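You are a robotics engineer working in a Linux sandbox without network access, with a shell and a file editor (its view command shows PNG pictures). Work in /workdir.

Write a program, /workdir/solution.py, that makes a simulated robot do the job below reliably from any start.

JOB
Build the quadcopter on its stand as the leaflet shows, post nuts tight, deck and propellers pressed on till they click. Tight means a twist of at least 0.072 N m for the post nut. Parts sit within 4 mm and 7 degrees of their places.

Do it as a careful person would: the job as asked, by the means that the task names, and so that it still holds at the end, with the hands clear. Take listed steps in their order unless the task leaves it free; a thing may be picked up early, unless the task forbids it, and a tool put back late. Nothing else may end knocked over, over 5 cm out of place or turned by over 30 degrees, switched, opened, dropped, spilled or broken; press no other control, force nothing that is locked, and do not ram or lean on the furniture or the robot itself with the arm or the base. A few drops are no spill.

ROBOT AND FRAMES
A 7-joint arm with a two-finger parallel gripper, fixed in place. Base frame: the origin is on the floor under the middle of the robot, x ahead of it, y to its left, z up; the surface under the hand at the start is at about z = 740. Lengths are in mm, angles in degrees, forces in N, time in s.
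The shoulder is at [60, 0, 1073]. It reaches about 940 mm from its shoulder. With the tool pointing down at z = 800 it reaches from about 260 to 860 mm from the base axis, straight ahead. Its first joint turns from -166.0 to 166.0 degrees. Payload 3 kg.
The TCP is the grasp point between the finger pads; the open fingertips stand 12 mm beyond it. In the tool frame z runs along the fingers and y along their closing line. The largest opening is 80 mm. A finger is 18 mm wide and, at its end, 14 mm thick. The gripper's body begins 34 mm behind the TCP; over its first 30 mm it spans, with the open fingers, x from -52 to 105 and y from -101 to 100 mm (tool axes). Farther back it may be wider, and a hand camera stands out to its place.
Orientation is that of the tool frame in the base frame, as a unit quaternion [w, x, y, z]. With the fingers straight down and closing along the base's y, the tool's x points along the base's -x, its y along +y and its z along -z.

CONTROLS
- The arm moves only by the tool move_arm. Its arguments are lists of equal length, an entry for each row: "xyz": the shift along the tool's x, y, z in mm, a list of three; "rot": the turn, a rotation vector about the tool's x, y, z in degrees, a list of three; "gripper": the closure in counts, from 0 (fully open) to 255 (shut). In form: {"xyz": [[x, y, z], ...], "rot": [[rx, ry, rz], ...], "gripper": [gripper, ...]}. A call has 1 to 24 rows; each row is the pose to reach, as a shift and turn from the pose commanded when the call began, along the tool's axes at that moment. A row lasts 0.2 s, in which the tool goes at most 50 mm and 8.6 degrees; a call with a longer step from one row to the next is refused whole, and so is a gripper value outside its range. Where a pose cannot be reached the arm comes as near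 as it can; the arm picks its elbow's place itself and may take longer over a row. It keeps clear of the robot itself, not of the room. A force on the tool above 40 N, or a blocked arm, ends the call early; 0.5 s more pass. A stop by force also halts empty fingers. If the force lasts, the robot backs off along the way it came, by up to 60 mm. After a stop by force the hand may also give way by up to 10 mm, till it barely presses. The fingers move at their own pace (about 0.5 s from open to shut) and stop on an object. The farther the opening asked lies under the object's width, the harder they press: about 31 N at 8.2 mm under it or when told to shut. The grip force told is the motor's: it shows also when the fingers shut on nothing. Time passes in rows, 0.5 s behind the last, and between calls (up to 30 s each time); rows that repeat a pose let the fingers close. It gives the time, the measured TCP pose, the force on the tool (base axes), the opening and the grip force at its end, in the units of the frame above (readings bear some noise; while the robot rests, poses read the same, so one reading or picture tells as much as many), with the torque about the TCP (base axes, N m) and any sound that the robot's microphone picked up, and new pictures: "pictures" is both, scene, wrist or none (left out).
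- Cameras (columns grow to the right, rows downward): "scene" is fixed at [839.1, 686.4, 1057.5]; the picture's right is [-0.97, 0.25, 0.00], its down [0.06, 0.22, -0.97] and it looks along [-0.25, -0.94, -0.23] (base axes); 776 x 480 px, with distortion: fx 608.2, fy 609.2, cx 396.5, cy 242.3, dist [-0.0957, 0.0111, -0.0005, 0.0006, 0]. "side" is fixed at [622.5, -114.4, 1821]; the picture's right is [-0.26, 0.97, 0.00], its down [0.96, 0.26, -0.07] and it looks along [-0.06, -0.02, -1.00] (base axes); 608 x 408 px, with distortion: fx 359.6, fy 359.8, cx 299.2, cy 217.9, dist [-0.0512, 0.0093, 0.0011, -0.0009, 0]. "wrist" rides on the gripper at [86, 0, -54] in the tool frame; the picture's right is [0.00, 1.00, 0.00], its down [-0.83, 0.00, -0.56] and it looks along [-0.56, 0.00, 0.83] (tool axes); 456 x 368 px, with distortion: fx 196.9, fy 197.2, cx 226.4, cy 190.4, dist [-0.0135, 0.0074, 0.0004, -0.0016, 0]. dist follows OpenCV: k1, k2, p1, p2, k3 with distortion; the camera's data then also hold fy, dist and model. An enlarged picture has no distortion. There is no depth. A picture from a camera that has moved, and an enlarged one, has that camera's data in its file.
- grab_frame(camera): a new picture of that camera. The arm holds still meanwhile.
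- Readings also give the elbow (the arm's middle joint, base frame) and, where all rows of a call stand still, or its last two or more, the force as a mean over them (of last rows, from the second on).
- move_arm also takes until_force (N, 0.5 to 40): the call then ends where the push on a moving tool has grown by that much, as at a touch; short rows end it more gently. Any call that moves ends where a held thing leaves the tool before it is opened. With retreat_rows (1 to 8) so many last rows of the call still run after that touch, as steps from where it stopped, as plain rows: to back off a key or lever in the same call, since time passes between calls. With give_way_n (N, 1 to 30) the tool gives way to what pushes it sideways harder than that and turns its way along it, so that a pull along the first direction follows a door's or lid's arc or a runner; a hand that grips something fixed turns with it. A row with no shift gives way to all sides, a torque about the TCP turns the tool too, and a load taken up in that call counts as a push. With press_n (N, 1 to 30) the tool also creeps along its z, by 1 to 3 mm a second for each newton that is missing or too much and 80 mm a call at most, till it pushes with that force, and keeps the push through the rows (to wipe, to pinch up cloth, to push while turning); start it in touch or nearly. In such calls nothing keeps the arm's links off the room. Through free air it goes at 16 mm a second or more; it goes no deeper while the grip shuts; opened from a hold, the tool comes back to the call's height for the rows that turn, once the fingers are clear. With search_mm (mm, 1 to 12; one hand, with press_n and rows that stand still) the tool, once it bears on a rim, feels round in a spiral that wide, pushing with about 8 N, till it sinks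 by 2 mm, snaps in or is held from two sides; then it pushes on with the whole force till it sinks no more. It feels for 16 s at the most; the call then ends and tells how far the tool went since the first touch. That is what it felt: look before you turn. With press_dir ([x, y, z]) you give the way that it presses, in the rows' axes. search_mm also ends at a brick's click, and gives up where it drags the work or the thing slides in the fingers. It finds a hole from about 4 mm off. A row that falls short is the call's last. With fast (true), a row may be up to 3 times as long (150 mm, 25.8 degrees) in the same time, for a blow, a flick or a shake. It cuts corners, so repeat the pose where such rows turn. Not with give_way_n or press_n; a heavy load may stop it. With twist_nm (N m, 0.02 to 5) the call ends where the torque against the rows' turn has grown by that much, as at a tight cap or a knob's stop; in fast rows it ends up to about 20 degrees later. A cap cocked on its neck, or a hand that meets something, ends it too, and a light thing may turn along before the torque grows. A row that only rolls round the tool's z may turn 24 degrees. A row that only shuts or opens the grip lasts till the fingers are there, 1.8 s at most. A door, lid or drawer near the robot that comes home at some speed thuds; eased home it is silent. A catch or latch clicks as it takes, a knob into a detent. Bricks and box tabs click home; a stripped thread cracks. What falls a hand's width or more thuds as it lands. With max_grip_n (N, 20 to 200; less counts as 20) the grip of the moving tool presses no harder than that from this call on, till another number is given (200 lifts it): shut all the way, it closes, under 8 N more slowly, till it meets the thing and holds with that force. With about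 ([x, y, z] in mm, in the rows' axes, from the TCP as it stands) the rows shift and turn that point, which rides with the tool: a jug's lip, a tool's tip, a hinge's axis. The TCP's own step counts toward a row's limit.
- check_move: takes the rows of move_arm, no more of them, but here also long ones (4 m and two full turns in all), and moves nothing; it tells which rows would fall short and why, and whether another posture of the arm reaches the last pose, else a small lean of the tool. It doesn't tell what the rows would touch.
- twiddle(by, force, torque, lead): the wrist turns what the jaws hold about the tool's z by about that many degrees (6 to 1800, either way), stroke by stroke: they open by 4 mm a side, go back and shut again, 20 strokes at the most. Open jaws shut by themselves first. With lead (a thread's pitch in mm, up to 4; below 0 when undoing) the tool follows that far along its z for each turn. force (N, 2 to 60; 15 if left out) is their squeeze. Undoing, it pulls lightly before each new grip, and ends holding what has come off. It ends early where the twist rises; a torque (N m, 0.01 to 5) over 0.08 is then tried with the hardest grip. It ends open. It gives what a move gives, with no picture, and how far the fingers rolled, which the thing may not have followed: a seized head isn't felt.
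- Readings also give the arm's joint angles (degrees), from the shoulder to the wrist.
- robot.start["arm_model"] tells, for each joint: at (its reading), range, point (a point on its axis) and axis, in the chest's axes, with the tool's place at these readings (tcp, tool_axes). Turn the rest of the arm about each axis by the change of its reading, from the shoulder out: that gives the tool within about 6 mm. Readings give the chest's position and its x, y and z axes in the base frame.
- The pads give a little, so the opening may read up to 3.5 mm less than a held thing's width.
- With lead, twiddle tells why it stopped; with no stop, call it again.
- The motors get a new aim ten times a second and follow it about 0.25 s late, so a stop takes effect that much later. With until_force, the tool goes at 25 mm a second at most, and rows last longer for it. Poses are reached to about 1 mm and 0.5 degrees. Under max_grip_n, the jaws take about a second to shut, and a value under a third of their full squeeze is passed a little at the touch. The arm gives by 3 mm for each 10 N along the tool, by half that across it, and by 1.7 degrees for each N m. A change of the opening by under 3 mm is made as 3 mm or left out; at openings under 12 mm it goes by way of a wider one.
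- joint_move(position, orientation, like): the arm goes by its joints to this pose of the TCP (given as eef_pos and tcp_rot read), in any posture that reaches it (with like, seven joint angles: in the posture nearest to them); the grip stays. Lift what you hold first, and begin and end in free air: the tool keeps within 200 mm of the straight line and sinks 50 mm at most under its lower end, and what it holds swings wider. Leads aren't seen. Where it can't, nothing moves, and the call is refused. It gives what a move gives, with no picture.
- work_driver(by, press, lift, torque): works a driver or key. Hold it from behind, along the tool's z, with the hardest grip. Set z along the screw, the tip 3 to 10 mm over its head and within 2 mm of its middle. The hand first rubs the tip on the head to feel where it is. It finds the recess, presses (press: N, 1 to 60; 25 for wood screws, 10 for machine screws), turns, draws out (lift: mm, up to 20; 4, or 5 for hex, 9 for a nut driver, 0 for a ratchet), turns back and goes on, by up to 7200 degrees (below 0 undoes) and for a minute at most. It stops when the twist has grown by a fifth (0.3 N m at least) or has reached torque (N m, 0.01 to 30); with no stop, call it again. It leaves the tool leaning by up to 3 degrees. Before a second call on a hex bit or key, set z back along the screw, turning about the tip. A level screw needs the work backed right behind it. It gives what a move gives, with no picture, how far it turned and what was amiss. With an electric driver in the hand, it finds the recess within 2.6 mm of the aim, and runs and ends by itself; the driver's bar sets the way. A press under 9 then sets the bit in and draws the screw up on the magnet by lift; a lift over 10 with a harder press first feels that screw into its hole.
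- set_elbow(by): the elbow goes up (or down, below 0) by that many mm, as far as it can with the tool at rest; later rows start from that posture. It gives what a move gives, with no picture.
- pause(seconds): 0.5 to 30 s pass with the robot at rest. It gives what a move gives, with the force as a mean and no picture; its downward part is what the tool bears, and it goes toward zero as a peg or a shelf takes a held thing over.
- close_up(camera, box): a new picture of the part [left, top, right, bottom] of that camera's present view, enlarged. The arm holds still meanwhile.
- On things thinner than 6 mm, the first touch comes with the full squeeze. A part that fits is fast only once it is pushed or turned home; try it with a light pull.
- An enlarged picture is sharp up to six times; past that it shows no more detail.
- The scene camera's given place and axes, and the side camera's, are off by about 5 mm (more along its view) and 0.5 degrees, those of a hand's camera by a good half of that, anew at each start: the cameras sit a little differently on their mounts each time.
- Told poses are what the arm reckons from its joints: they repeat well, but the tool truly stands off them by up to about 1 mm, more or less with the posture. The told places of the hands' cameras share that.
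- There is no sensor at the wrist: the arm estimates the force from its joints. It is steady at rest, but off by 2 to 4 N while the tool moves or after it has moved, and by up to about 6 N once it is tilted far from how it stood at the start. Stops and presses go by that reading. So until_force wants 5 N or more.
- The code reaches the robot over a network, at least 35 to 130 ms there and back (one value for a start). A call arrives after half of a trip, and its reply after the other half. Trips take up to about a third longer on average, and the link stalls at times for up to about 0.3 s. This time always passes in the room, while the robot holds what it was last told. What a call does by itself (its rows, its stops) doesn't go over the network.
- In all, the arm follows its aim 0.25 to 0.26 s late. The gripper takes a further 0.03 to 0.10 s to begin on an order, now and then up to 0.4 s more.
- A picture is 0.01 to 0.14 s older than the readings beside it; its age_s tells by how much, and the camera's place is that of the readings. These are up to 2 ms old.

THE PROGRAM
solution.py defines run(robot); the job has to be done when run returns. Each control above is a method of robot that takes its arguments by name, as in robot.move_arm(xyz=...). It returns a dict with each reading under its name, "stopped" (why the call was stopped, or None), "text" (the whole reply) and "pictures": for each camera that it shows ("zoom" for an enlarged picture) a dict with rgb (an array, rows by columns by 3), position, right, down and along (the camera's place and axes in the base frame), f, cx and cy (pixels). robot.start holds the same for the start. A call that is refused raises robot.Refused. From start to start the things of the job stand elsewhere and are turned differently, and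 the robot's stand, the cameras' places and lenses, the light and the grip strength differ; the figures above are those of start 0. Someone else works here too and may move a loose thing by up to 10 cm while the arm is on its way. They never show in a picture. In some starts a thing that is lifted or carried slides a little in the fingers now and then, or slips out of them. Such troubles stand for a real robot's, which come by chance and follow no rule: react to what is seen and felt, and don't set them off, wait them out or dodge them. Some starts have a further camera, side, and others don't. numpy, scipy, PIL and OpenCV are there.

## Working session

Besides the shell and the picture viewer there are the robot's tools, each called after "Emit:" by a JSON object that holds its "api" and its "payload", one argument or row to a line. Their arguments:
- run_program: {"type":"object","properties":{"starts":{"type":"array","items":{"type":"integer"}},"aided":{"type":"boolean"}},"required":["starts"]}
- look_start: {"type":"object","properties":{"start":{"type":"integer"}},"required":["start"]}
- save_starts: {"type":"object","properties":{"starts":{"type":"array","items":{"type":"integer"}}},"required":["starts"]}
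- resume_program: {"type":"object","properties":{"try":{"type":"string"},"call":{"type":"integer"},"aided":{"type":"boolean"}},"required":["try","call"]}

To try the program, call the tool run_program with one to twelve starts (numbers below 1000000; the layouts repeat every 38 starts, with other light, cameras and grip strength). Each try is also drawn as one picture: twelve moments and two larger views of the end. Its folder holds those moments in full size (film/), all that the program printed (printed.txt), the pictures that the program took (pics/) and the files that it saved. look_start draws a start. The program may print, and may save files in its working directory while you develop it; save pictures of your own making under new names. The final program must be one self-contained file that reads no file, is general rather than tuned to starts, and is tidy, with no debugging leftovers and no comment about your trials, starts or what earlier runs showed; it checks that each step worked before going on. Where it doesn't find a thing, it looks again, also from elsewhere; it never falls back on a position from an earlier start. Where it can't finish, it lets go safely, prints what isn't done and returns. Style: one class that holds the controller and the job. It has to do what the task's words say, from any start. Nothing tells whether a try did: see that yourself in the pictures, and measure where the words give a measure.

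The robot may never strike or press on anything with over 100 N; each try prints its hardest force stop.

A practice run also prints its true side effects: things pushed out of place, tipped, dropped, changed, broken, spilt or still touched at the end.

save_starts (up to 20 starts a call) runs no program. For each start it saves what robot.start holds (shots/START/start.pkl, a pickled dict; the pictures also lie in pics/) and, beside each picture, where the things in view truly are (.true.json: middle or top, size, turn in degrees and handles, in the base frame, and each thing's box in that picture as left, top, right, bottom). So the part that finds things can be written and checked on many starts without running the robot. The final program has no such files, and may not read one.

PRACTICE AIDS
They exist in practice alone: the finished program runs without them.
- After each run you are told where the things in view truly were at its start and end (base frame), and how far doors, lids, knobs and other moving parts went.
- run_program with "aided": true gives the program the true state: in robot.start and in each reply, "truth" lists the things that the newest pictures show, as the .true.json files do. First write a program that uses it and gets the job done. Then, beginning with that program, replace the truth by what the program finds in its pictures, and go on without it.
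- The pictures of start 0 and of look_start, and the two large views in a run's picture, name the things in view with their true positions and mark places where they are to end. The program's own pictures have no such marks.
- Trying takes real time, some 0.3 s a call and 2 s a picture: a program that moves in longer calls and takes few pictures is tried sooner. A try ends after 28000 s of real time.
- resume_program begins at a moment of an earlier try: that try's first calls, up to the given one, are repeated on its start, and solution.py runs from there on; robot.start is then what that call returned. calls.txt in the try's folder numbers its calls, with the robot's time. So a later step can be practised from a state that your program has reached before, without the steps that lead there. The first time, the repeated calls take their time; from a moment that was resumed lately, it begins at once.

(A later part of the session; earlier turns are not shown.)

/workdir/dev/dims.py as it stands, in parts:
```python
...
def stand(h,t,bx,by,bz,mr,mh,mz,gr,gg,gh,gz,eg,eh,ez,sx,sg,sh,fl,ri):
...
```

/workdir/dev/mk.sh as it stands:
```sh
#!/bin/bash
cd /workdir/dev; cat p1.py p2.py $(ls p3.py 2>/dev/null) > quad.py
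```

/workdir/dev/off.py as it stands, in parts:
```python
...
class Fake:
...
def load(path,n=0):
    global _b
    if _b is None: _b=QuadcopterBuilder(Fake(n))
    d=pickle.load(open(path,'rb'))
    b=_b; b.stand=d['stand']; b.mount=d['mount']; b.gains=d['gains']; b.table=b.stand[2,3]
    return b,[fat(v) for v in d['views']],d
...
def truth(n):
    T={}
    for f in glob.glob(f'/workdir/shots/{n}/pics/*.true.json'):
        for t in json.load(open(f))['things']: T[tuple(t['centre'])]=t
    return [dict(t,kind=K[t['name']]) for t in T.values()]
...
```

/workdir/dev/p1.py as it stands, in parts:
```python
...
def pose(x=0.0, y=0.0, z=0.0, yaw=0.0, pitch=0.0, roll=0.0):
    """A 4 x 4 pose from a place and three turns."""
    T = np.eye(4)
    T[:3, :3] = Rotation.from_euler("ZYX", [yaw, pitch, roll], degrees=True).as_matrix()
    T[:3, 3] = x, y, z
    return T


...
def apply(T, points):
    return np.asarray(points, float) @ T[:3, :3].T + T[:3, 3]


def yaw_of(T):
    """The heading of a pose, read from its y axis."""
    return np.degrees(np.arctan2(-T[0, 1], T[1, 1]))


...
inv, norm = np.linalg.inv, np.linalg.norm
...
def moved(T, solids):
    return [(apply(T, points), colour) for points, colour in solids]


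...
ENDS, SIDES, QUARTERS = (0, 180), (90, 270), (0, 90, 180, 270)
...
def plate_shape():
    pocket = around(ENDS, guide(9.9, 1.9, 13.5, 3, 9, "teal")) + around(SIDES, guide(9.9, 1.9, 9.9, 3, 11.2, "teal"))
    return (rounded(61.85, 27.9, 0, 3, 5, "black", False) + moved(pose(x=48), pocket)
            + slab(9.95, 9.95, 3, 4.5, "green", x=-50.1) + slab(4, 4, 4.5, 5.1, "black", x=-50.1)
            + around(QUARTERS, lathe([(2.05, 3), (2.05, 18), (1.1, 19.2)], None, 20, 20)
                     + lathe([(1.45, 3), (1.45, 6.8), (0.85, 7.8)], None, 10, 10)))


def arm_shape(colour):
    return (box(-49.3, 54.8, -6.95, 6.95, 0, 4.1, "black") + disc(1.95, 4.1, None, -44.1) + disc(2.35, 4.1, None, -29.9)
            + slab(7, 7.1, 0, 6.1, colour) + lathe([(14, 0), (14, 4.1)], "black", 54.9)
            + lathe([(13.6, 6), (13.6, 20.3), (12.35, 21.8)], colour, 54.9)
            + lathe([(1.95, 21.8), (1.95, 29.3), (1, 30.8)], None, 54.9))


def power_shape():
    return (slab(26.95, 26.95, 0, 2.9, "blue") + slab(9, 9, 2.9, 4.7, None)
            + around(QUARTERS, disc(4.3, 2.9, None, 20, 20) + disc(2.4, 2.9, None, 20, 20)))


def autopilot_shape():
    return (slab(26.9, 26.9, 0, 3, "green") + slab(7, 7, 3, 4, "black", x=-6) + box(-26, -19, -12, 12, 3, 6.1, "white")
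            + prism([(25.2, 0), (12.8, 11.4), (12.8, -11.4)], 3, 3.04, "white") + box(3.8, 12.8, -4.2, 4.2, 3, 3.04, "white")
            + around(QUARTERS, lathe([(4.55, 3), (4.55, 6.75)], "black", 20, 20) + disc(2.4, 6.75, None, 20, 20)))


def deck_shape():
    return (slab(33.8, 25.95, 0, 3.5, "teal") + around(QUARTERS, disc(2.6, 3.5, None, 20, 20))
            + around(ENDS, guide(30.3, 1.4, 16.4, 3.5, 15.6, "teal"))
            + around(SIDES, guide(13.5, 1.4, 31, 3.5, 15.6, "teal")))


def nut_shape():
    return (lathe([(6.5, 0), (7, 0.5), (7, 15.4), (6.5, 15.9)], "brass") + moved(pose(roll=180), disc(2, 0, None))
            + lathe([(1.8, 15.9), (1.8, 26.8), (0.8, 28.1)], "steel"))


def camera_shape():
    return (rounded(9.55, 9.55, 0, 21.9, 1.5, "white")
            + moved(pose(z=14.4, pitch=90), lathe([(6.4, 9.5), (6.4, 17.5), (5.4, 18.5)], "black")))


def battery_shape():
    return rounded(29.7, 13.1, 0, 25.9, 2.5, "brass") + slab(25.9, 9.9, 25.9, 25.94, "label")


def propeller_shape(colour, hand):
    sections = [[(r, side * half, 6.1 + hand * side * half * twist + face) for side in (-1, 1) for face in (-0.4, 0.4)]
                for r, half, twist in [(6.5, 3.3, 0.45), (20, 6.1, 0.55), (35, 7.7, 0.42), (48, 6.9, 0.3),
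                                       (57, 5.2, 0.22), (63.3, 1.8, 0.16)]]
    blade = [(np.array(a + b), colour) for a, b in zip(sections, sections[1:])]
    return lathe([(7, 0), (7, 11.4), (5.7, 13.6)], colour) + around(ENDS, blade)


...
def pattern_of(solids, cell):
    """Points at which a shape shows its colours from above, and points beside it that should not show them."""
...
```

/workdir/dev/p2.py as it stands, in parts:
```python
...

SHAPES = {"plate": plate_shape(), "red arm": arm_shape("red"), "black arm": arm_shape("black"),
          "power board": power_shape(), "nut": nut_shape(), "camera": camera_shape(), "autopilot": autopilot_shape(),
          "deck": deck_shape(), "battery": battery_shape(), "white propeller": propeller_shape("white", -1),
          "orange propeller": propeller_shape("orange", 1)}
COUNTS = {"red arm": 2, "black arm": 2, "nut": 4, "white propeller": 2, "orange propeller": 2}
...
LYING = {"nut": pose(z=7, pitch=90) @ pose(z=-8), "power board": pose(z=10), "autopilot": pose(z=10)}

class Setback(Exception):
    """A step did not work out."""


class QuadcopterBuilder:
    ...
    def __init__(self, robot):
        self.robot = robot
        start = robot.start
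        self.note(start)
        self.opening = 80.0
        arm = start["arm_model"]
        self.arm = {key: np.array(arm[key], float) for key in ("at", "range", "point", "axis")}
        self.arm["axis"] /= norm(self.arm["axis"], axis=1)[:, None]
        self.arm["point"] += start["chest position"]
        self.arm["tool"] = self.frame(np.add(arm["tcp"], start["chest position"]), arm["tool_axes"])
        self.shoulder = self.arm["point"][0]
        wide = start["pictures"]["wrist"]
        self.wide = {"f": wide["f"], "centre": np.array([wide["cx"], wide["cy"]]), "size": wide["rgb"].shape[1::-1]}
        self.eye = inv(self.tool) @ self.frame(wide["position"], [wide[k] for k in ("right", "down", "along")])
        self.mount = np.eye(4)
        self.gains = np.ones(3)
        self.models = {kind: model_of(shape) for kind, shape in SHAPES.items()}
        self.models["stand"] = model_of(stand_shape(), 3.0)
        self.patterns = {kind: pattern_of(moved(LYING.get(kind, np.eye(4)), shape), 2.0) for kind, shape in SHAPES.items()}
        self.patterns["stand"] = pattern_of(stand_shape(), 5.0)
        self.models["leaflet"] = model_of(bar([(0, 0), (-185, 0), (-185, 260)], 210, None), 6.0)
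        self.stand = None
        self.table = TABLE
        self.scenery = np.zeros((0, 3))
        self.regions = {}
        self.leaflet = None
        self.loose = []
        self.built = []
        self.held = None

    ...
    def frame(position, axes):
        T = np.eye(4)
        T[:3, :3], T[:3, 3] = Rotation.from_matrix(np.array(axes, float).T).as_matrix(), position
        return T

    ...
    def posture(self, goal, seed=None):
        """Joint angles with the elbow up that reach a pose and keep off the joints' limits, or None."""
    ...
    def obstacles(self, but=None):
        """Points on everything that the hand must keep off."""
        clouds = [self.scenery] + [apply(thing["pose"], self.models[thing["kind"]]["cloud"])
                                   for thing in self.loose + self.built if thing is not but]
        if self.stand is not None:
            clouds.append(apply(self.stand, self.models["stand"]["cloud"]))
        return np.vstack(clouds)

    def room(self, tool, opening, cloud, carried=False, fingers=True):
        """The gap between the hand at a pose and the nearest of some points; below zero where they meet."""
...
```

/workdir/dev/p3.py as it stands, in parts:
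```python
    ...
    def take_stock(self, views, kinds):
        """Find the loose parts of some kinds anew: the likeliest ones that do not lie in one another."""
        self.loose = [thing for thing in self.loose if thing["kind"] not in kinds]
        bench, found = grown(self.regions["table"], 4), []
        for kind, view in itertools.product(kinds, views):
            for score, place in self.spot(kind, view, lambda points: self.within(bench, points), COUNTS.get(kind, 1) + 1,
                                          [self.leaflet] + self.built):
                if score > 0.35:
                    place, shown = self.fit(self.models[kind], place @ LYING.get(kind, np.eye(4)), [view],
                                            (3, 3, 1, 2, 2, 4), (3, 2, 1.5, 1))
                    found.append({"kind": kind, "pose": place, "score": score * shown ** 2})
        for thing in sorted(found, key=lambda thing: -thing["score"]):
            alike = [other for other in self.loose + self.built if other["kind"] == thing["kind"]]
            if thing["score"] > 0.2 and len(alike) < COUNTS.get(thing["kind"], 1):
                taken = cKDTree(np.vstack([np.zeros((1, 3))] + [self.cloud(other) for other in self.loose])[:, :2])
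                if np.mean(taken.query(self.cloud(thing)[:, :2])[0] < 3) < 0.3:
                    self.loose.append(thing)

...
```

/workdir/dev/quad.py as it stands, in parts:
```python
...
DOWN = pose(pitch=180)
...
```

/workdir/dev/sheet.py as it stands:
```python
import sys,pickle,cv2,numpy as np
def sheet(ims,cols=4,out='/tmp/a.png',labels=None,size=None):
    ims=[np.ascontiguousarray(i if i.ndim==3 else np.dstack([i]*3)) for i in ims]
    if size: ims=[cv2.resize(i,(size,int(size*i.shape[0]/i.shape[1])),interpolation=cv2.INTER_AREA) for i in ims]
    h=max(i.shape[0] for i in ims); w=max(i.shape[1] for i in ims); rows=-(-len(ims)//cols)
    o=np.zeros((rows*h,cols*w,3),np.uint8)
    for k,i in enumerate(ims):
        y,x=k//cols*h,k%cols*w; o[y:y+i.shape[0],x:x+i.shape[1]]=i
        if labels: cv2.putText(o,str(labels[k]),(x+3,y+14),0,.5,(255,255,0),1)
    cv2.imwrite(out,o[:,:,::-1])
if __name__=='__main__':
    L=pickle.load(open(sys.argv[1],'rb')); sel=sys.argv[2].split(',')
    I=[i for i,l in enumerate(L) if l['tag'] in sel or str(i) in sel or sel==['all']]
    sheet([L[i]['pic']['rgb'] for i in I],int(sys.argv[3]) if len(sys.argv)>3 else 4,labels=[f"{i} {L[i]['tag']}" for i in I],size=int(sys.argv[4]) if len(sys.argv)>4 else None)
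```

View /tmp/a.png

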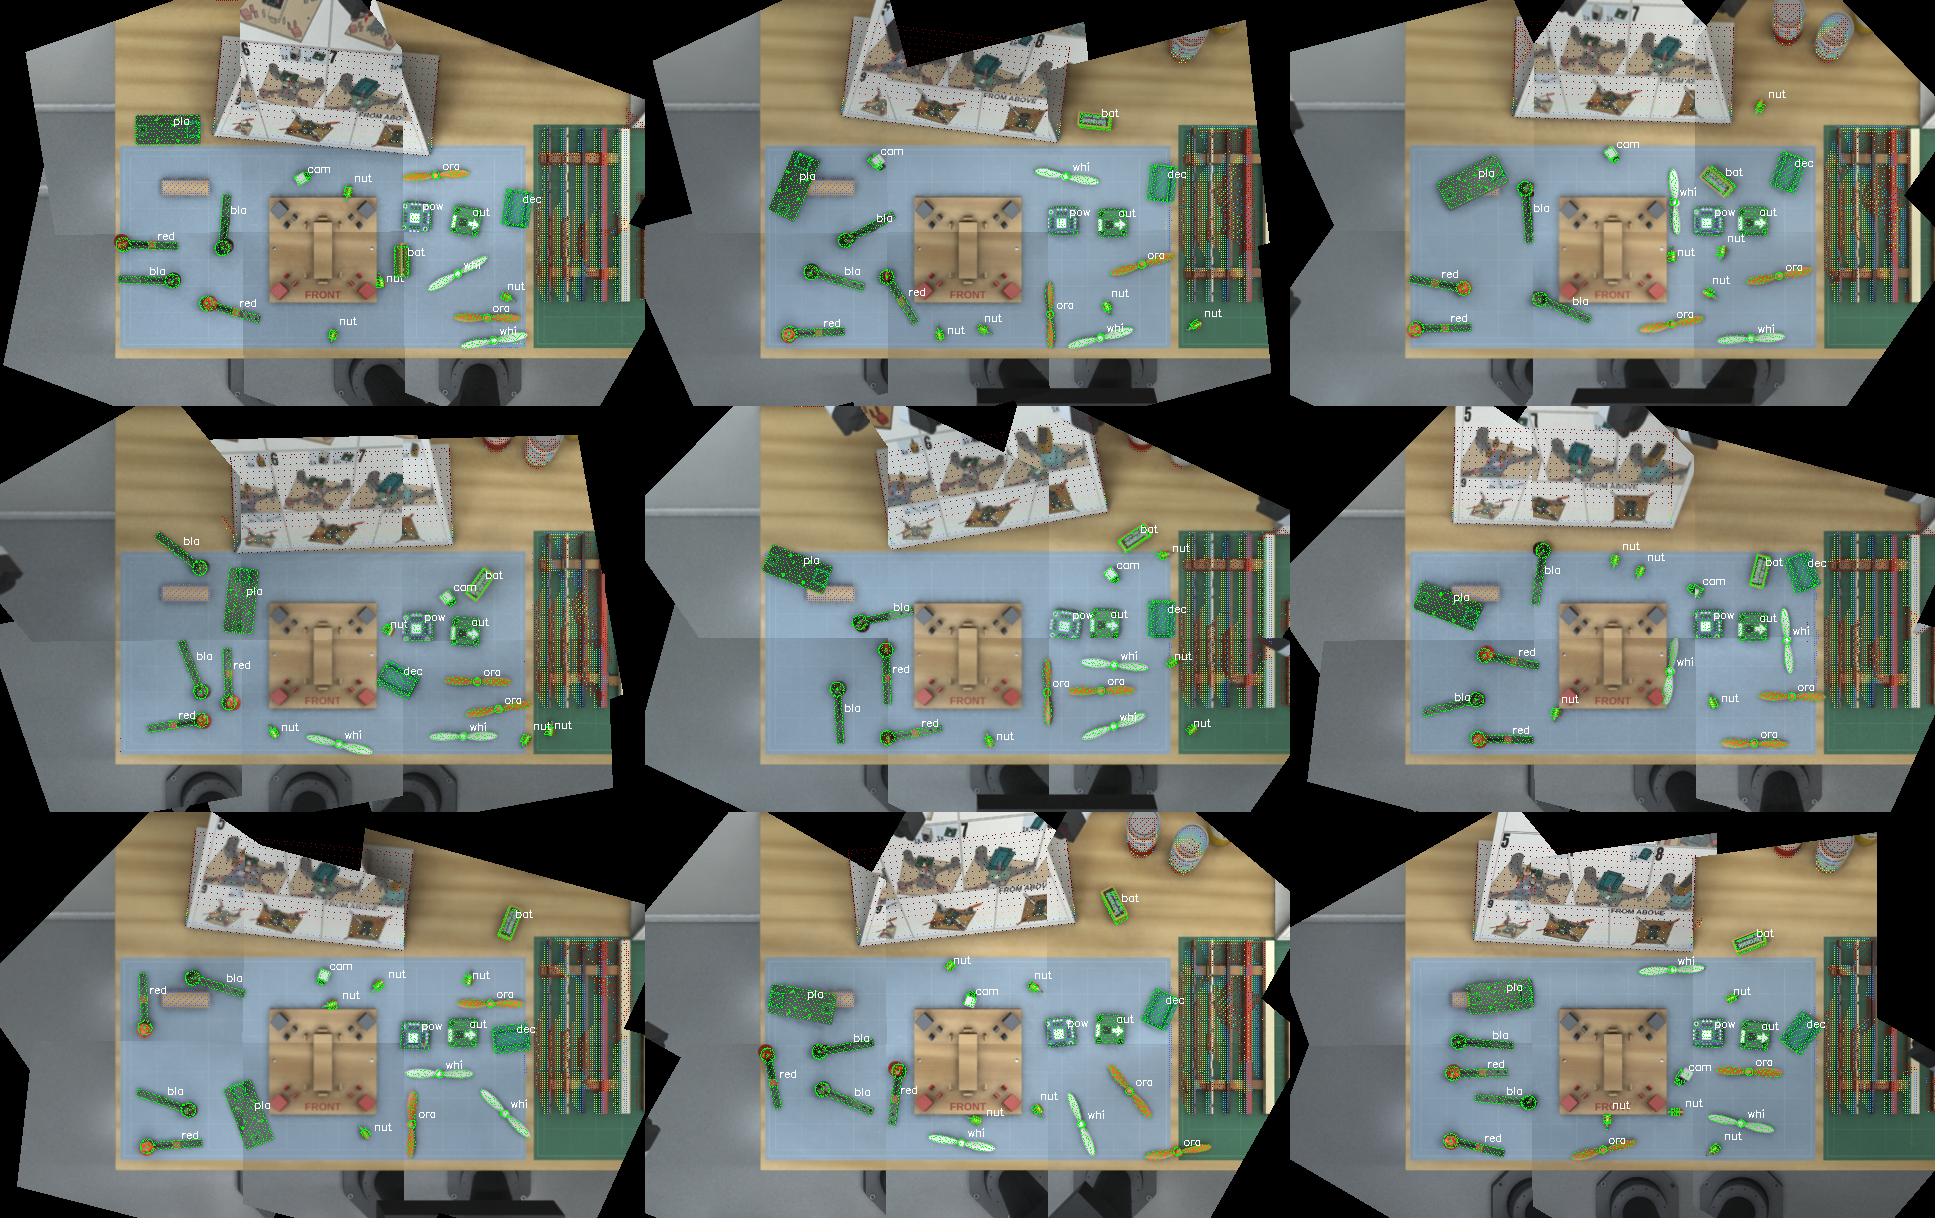

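```bash
cd /workdir
cd dev; python - <<'E'
s=open('p1.py').read()
s+='''

def grips(width, tips, xs=(0,), yaws=ENDS, leans=(0,)):
    """Ways to hold a part, as (tool pose in its axes, width), with the fingers' lowest corner at the height of a tip."""
    ways = []
    for lean, tip, x, yaw in itertools.product(leans, tips, xs, yaws):
        T = pose(yaw=yaw, pitch=lean) @ pose(pitch=180)
        T[:2, 3] = (x, 0) - apply(T, (np.clip(-0.3 * lean, -9, 9), 0, 12))[:2]
        T[2, 3] = tip - apply(T, (-9 * np.sign(lean), 0, 12))[2]
        ways.append((T, width))
    return ways
'''
open('p1.py','w').write(s)
s=open('p2.py').read()
old=s[s.index('SHAPES = {"plate"'):s.index("class Setback")]
new='''# An upright nut's pose in the axes of one that lies on its side.
NUT_ON_SIDE = pose(z=7, pitch=90) @ pose(z=-8)
SHAPES = {"plate": plate_shape(), "red arm": arm_shape("red"), "black arm": arm_shape("black"),
          "power board": power_shape(), "nut": nut_shape(), "lying nut": moved(NUT_ON_SIDE, nut_shape()),
          "camera": camera_shape(), "autopilot": autopilot_shape(), "deck": deck_shape(), "battery": battery_shape(),
          "white propeller": propeller_shape("white", -1), "orange propeller": propeller_shape("orange", 1)}
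COUNTS = {"red arm": 2, "black arm": 2, "nut": 4, "white propeller": 2, "orange propeller": 2}

# For each part, by the last word of its name: the grips to fit it with, and further ones that only serve to shift it.
ROUND, LEANS = range(0, 360, 30), (0, 15, -15, 30, -28, 42)
GRIPS = {
    "plate": grips(55.8, (-3, 0.2), (0, 12, -12, 24, -24)),
    "arm": grips(14.2, (1.2,)),
    "board": grips(53.9, (-2.5, 0.2), (0, 8, -8), QUARTERS),
    "nut": grips(14, (4,), yaws=ROUND),
    "lying nut": grips(14, (0.8,), (4,), (0,), (45,)),
    "camera": grips(19.1, (9.5,)),
    "autopilot": grips(53.8, (-2.5, 0.2), (0, 8, -8), QUARTERS),
    "deck": grips(33.6, (4.5,)),
    "battery": grips(26.2, (13.6,), (0, 10, -10)) + grips(59.4, (13.6,), yaws=SIDES),
    "propeller": grips(14, (2,)),
}
SHIFTS = {
    "plate": grips(44.1, (6,), (20, -20), leans=LEANS) + grips(27.4, (4.5,), (48,), leans=LEANS),
    "arm": grips(27.2, (8,), (54.9,), ROUND, LEANS) + grips(14.2, (0.8,), leans=LEANS),
    "board": grips(53.9, (-2.5, 0.2), yaws=QUARTERS, leans=LEANS),
    "nut": grips(14, (4, 9), yaws=ROUND, leans=LEANS),
    "lying nut": grips(14, (1.5, 5, 8.3), leans=LEANS) + grips(28.1, (1.5, 5), (6,), SIDES, LEANS),
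    "camera": grips(19.1, (6, 13), leans=LEANS) + grips(28, (9,), (4.5,), SIDES, LEANS),
    "autopilot": grips(53.8, (-2.5, 0.2), yaws=QUARTERS, leans=LEANS),
    "deck": grips(33.6, (4.5,), (0, 15, -15), leans=LEANS) + grips(67.4, (9,), yaws=SIDES, leans=LEANS),
    "battery": grips(26.2, (10,), (0, 15, -15), leans=LEANS) + grips(59.4, (12,), yaws=SIDES, leans=LEANS),
    "propeller": grips(14, (2, 8.3), leans=LEANS),
}


def family(kind):
    return kind if kind in GRIPS else kind.split()[-1]


'''
s=s.replace(old,new)
s=s.replace('pattern_of(moved(LYING.get(kind, np.eye(4)), shape), 2.0)','pattern_of(shape, 2.0)')
open('p2.py','w').write(s)
s=open('p3.py').read()
s=s.replace('''place @ LYING.get(kind, np.eye(4)), [view],
                                            (3, 3, 1, 2, 2, 4), (3, 2, 1.5, 1))''','''place, [view], (3, 3, 5, 2, 2, 4), (3, 2, 1.5, 1))''')
open('p3.py','w').write(s)
E
./mk.sh; cat > /tmp/t.py <<'E'
from off import *
import time
b,vs,d=load(f'/workdir/runs/008_start0/survey.pkl')
order=['plate','red arm','black arm','power board','lying nut','camera','autopilot','deck','battery','white propeller','orange propeller']
for n in (0,1,2,4,5,6,7,8,9,10,11):
    b.__dict__.update(pickle.load(open(f'/tmp/w{n}.pkl','rb'))); b.table=b.stand[2,3]
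    tr=truth(n)
    for t in b.loose:
        if t['kind']=='nut': t['kind']='lying nut'; t['pose']=t['pose']@inv(NUT_ON_SIDE)
        T=t['pose']; t['pose']=pose(T[0,3],T[1,3],b.table+(10 if t['kind'] in('power board','autopilot') else 0),yaw_of(T))
    out=[];t0=time.time()
    for t in sorted(b.loose,key=lambda t:order.index(t['kind'])):
        cloud=b.obstacles(t); cloud=cloud[norm(cloud[:,:2]-t['pose'][:2,3],axis=1)<330]
        def test(L):
            why=set()
            for G,w in L:
                tool=t['pose']@G
                if apply(tool,[(9,0,12),(-9,0,12)])[:,2].min()<b.table: continue
                if b.room(tool,w+5,cloud)<1 or b.room(tool,w+5,cloud,fingers=False)<4: why.add('room'); continue
                if b.posture(tool) is None: why.add('ik'); continue
                return None
            return why
        f=test(GRIPS[family(t['kind'])])
        if f is not None:
            g=test(SHIFTS[family(t['kind'])])
            out.append(f"{t['kind']}({'/'.join(f)} r{norm(t['pose'][:2,3]-b.shoulder[:2]):.0f})"+('' if g is None else ' !!!NONE '+'/'.join(g)))
        b.loose=[x for x in b.loose if x is not t]
    print(n,*out,round(time.time()-t0,1),sep='; ')
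E
./py /tmp/t.py
```

```text
0; plate(ik r880) !!!NONE ik/room; lying nut(room r422); lying nut(room r390); lying nut(room r608); deck(room r561); white propeller(room r304) !!!NONE room; orange propeller(ik r342); orange propeller(room r608); 0.7
1; red arm(room r467); lying nut(ik r325); lying nut(ik r291); lying nut(room r370); lying nut(ik r320); deck(room r543); battery(room r643); white propeller(ik r229); white propeller(room r540); orange propeller(ik r283); 0.7
2; black arm(room r358); lying nut(room r687); lying nut(room r384); lying nut(ik r401); deck(room r583); white propeller(room r489); white propeller(ik r263); orange propeller(ik r255); 0.4
4; black arm(room r808); lying nut(room r621); lying nut(room r577); lying nut(room r421); lying nut(ik r632); 0.2
5; lying nut(room r415) !!!NONE room; lying nut(room r322); lying nut(room r303); lying nut(room r606); deck(room r488); white propeller(ik r266); orange propeller(ik r337); orange propeller(ik r331); 1.1
6; plate(ik/room r848); lying nut(room r673); lying nut(room r713); lying nut(room r382); deck(room r608); white propeller(room r476) !!!NONE room; white propeller(room r473); orange propeller(room r369); orange propeller(ik r286); 0.4
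7; red arm(ik r855); lying nut(room r557); lying nut(room r589); lying nut(room r596); lying nut(room r363); deck(room r443); white propeller(room r298) !!!NONE room; orange propeller(ik r322); 0.3
8; lying nut(room r639); lying nut(room r349); lying nut(ik r328); deck(room r544) !!!NONE room; white propeller(ik r295); white propeller(ik r329); orange propeller(room r377); orange propeller(room r321); 0.5
9; lying nut(room r689); lying nut(room r471); deck(room r646) !!!NONE room; white propeller(room r744) !!!NONE room; 0.3
10; plate(room r775); lying nut(room r626); lying nut(room r678); lying nut(room r628); lying nut(room r597); deck(room r755); white propeller(ik r333); 0.3
11; black arm(room r802); lying nut(room r301); lying nut(room r458); lying nut(room r354); lying nut(room r328); white propeller(ik r278); white propeller(room r396) !!!NONE room; orange propeller(ik r331); 0.3
```

```bash
cd /workdir/dev; cat > /tmp/t.py <<'E'
from off import *
b,vs,d=load(f'/workdir/runs/008_start0/survey.pkl')
print(b.arm['range'].T)
R=b.arm['range'].copy(); b.arm['range']=R+np.array([-40,40])
for r in (200,230,260,300,340,400,700,760,790,810,830):
    q=b.posture(pose(60+r,0,754)@DOWN); print(r,None if q is None else q.round(0))
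b.arm['range']=R
for r in (200,230,260,300,340,400):
    print(r,[int(b.posture(pose(60+r,0,754,y)@DOWN) is not None) for y in range(-180,180,20)])
E
./py /tmp/t.py
```

```text
[[-164.  -99. -164.    6. -164.  -33. -209.]
 [ 164.   99.  164.  174.  164.  179.  119.]]
200 [ -0.  18.   0. 184.   0. -21.  -0.]
230 [ -0.  16.   0. 180.   0. -16.  -0.]
260 [ -0.  16.   0. 175.   0. -11.  -0.]
300 [  0.  17.   0. 169.   0.  -6.  -0.]
340 [ -0.  18.   0. 163.   0.  -1.  -0.]
400 [ -0.  22.   0. 153.  -0.   5.   0.]
700 [-0. 52.  0. 87. -0. 40.  0.]
760 [-0. 64.  0. 64. -0. 51. -0.]
790 [-0. 75.  0. 45. -0. 61. -0.]
810 None
830 None
200 [0, 0, 0, 0, 0, 0, 0, 0, 0, 0, 0, 0, 0, 0, 0, 0, 0, 0]
230 [0, 0, 0, 0, 0, 0, 0, 0, 0, 0, 0, 0, 0, 0, 0, 0, 0, 0]
260 [0, 0, 0, 0, 0, 0, 0, 0, 0, 0, 0, 0, 0, 0, 0, 0, 0, 0]
300 [0, 0, 0, 0, 0, 0, 0, 0, 0, 0, 0, 0, 0, 0, 0, 0, 0, 0]
340 [0, 0, 0, 0, 0, 0, 0, 0, 0, 0, 0, 0, 0, 0, 0, 0, 0, 0]
400 [1, 0, 0, 0, 1, 1, 1, 1, 1, 1, 1, 1, 1, 1, 1, 1, 1, 1]
```

```bash
cd /workdir/dev; cat > /tmp/t.py <<'E'
from off import *
ims=[]
for n in (2,5,9,4):
    b,vs,d=load(f'/workdir/runs/008_start{n}/survey.pkl')
    p=Fake(n).start['pictures']['scene']
    cam=b.frame(p['position'],[p[a] for a in('right','down','along')])
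    def pr(P):
        P=apply(inv(cam)@b.stand,P)
        return cv2.projectPoints(P,np.zeros(3),np.zeros(3),np.array([[p['f'],0,p['cx']],[0,p['fy'],p['cy']],[0,0,1.]]),np.array(p['dist'],float))[0][:,0]
    c=pr([(-50,450,10)])[0]; S=4; x0,y0=int(max(0,c[0]-115)),int(max(0,c[1]-60))
    im=cv2.resize(p['rgb'][y0:y0+110,x0:x0+230],None,fx=S,fy=S,interpolation=cv2.INTER_CUBIC)
    for x in (100,-222):
        for q in pr([(x,430,z) for z in range(0,51,10)]): cv2.circle(im,(int((q[0]-x0+.5)*S),int((q[1]-y0+.5)*S)),2,(255,0,255),-1)
    for q in pr([(190,405,0),(-238,405,0)]): cv2.circle(im,(int((q[0]-x0+.5)*S),int((q[1]-y0+.5)*S)),2,(0,255,255),-1)
    ims.append(im)
sheet(ims,2)
E
./py /tmp/t.py
```

```text
(no output)
```

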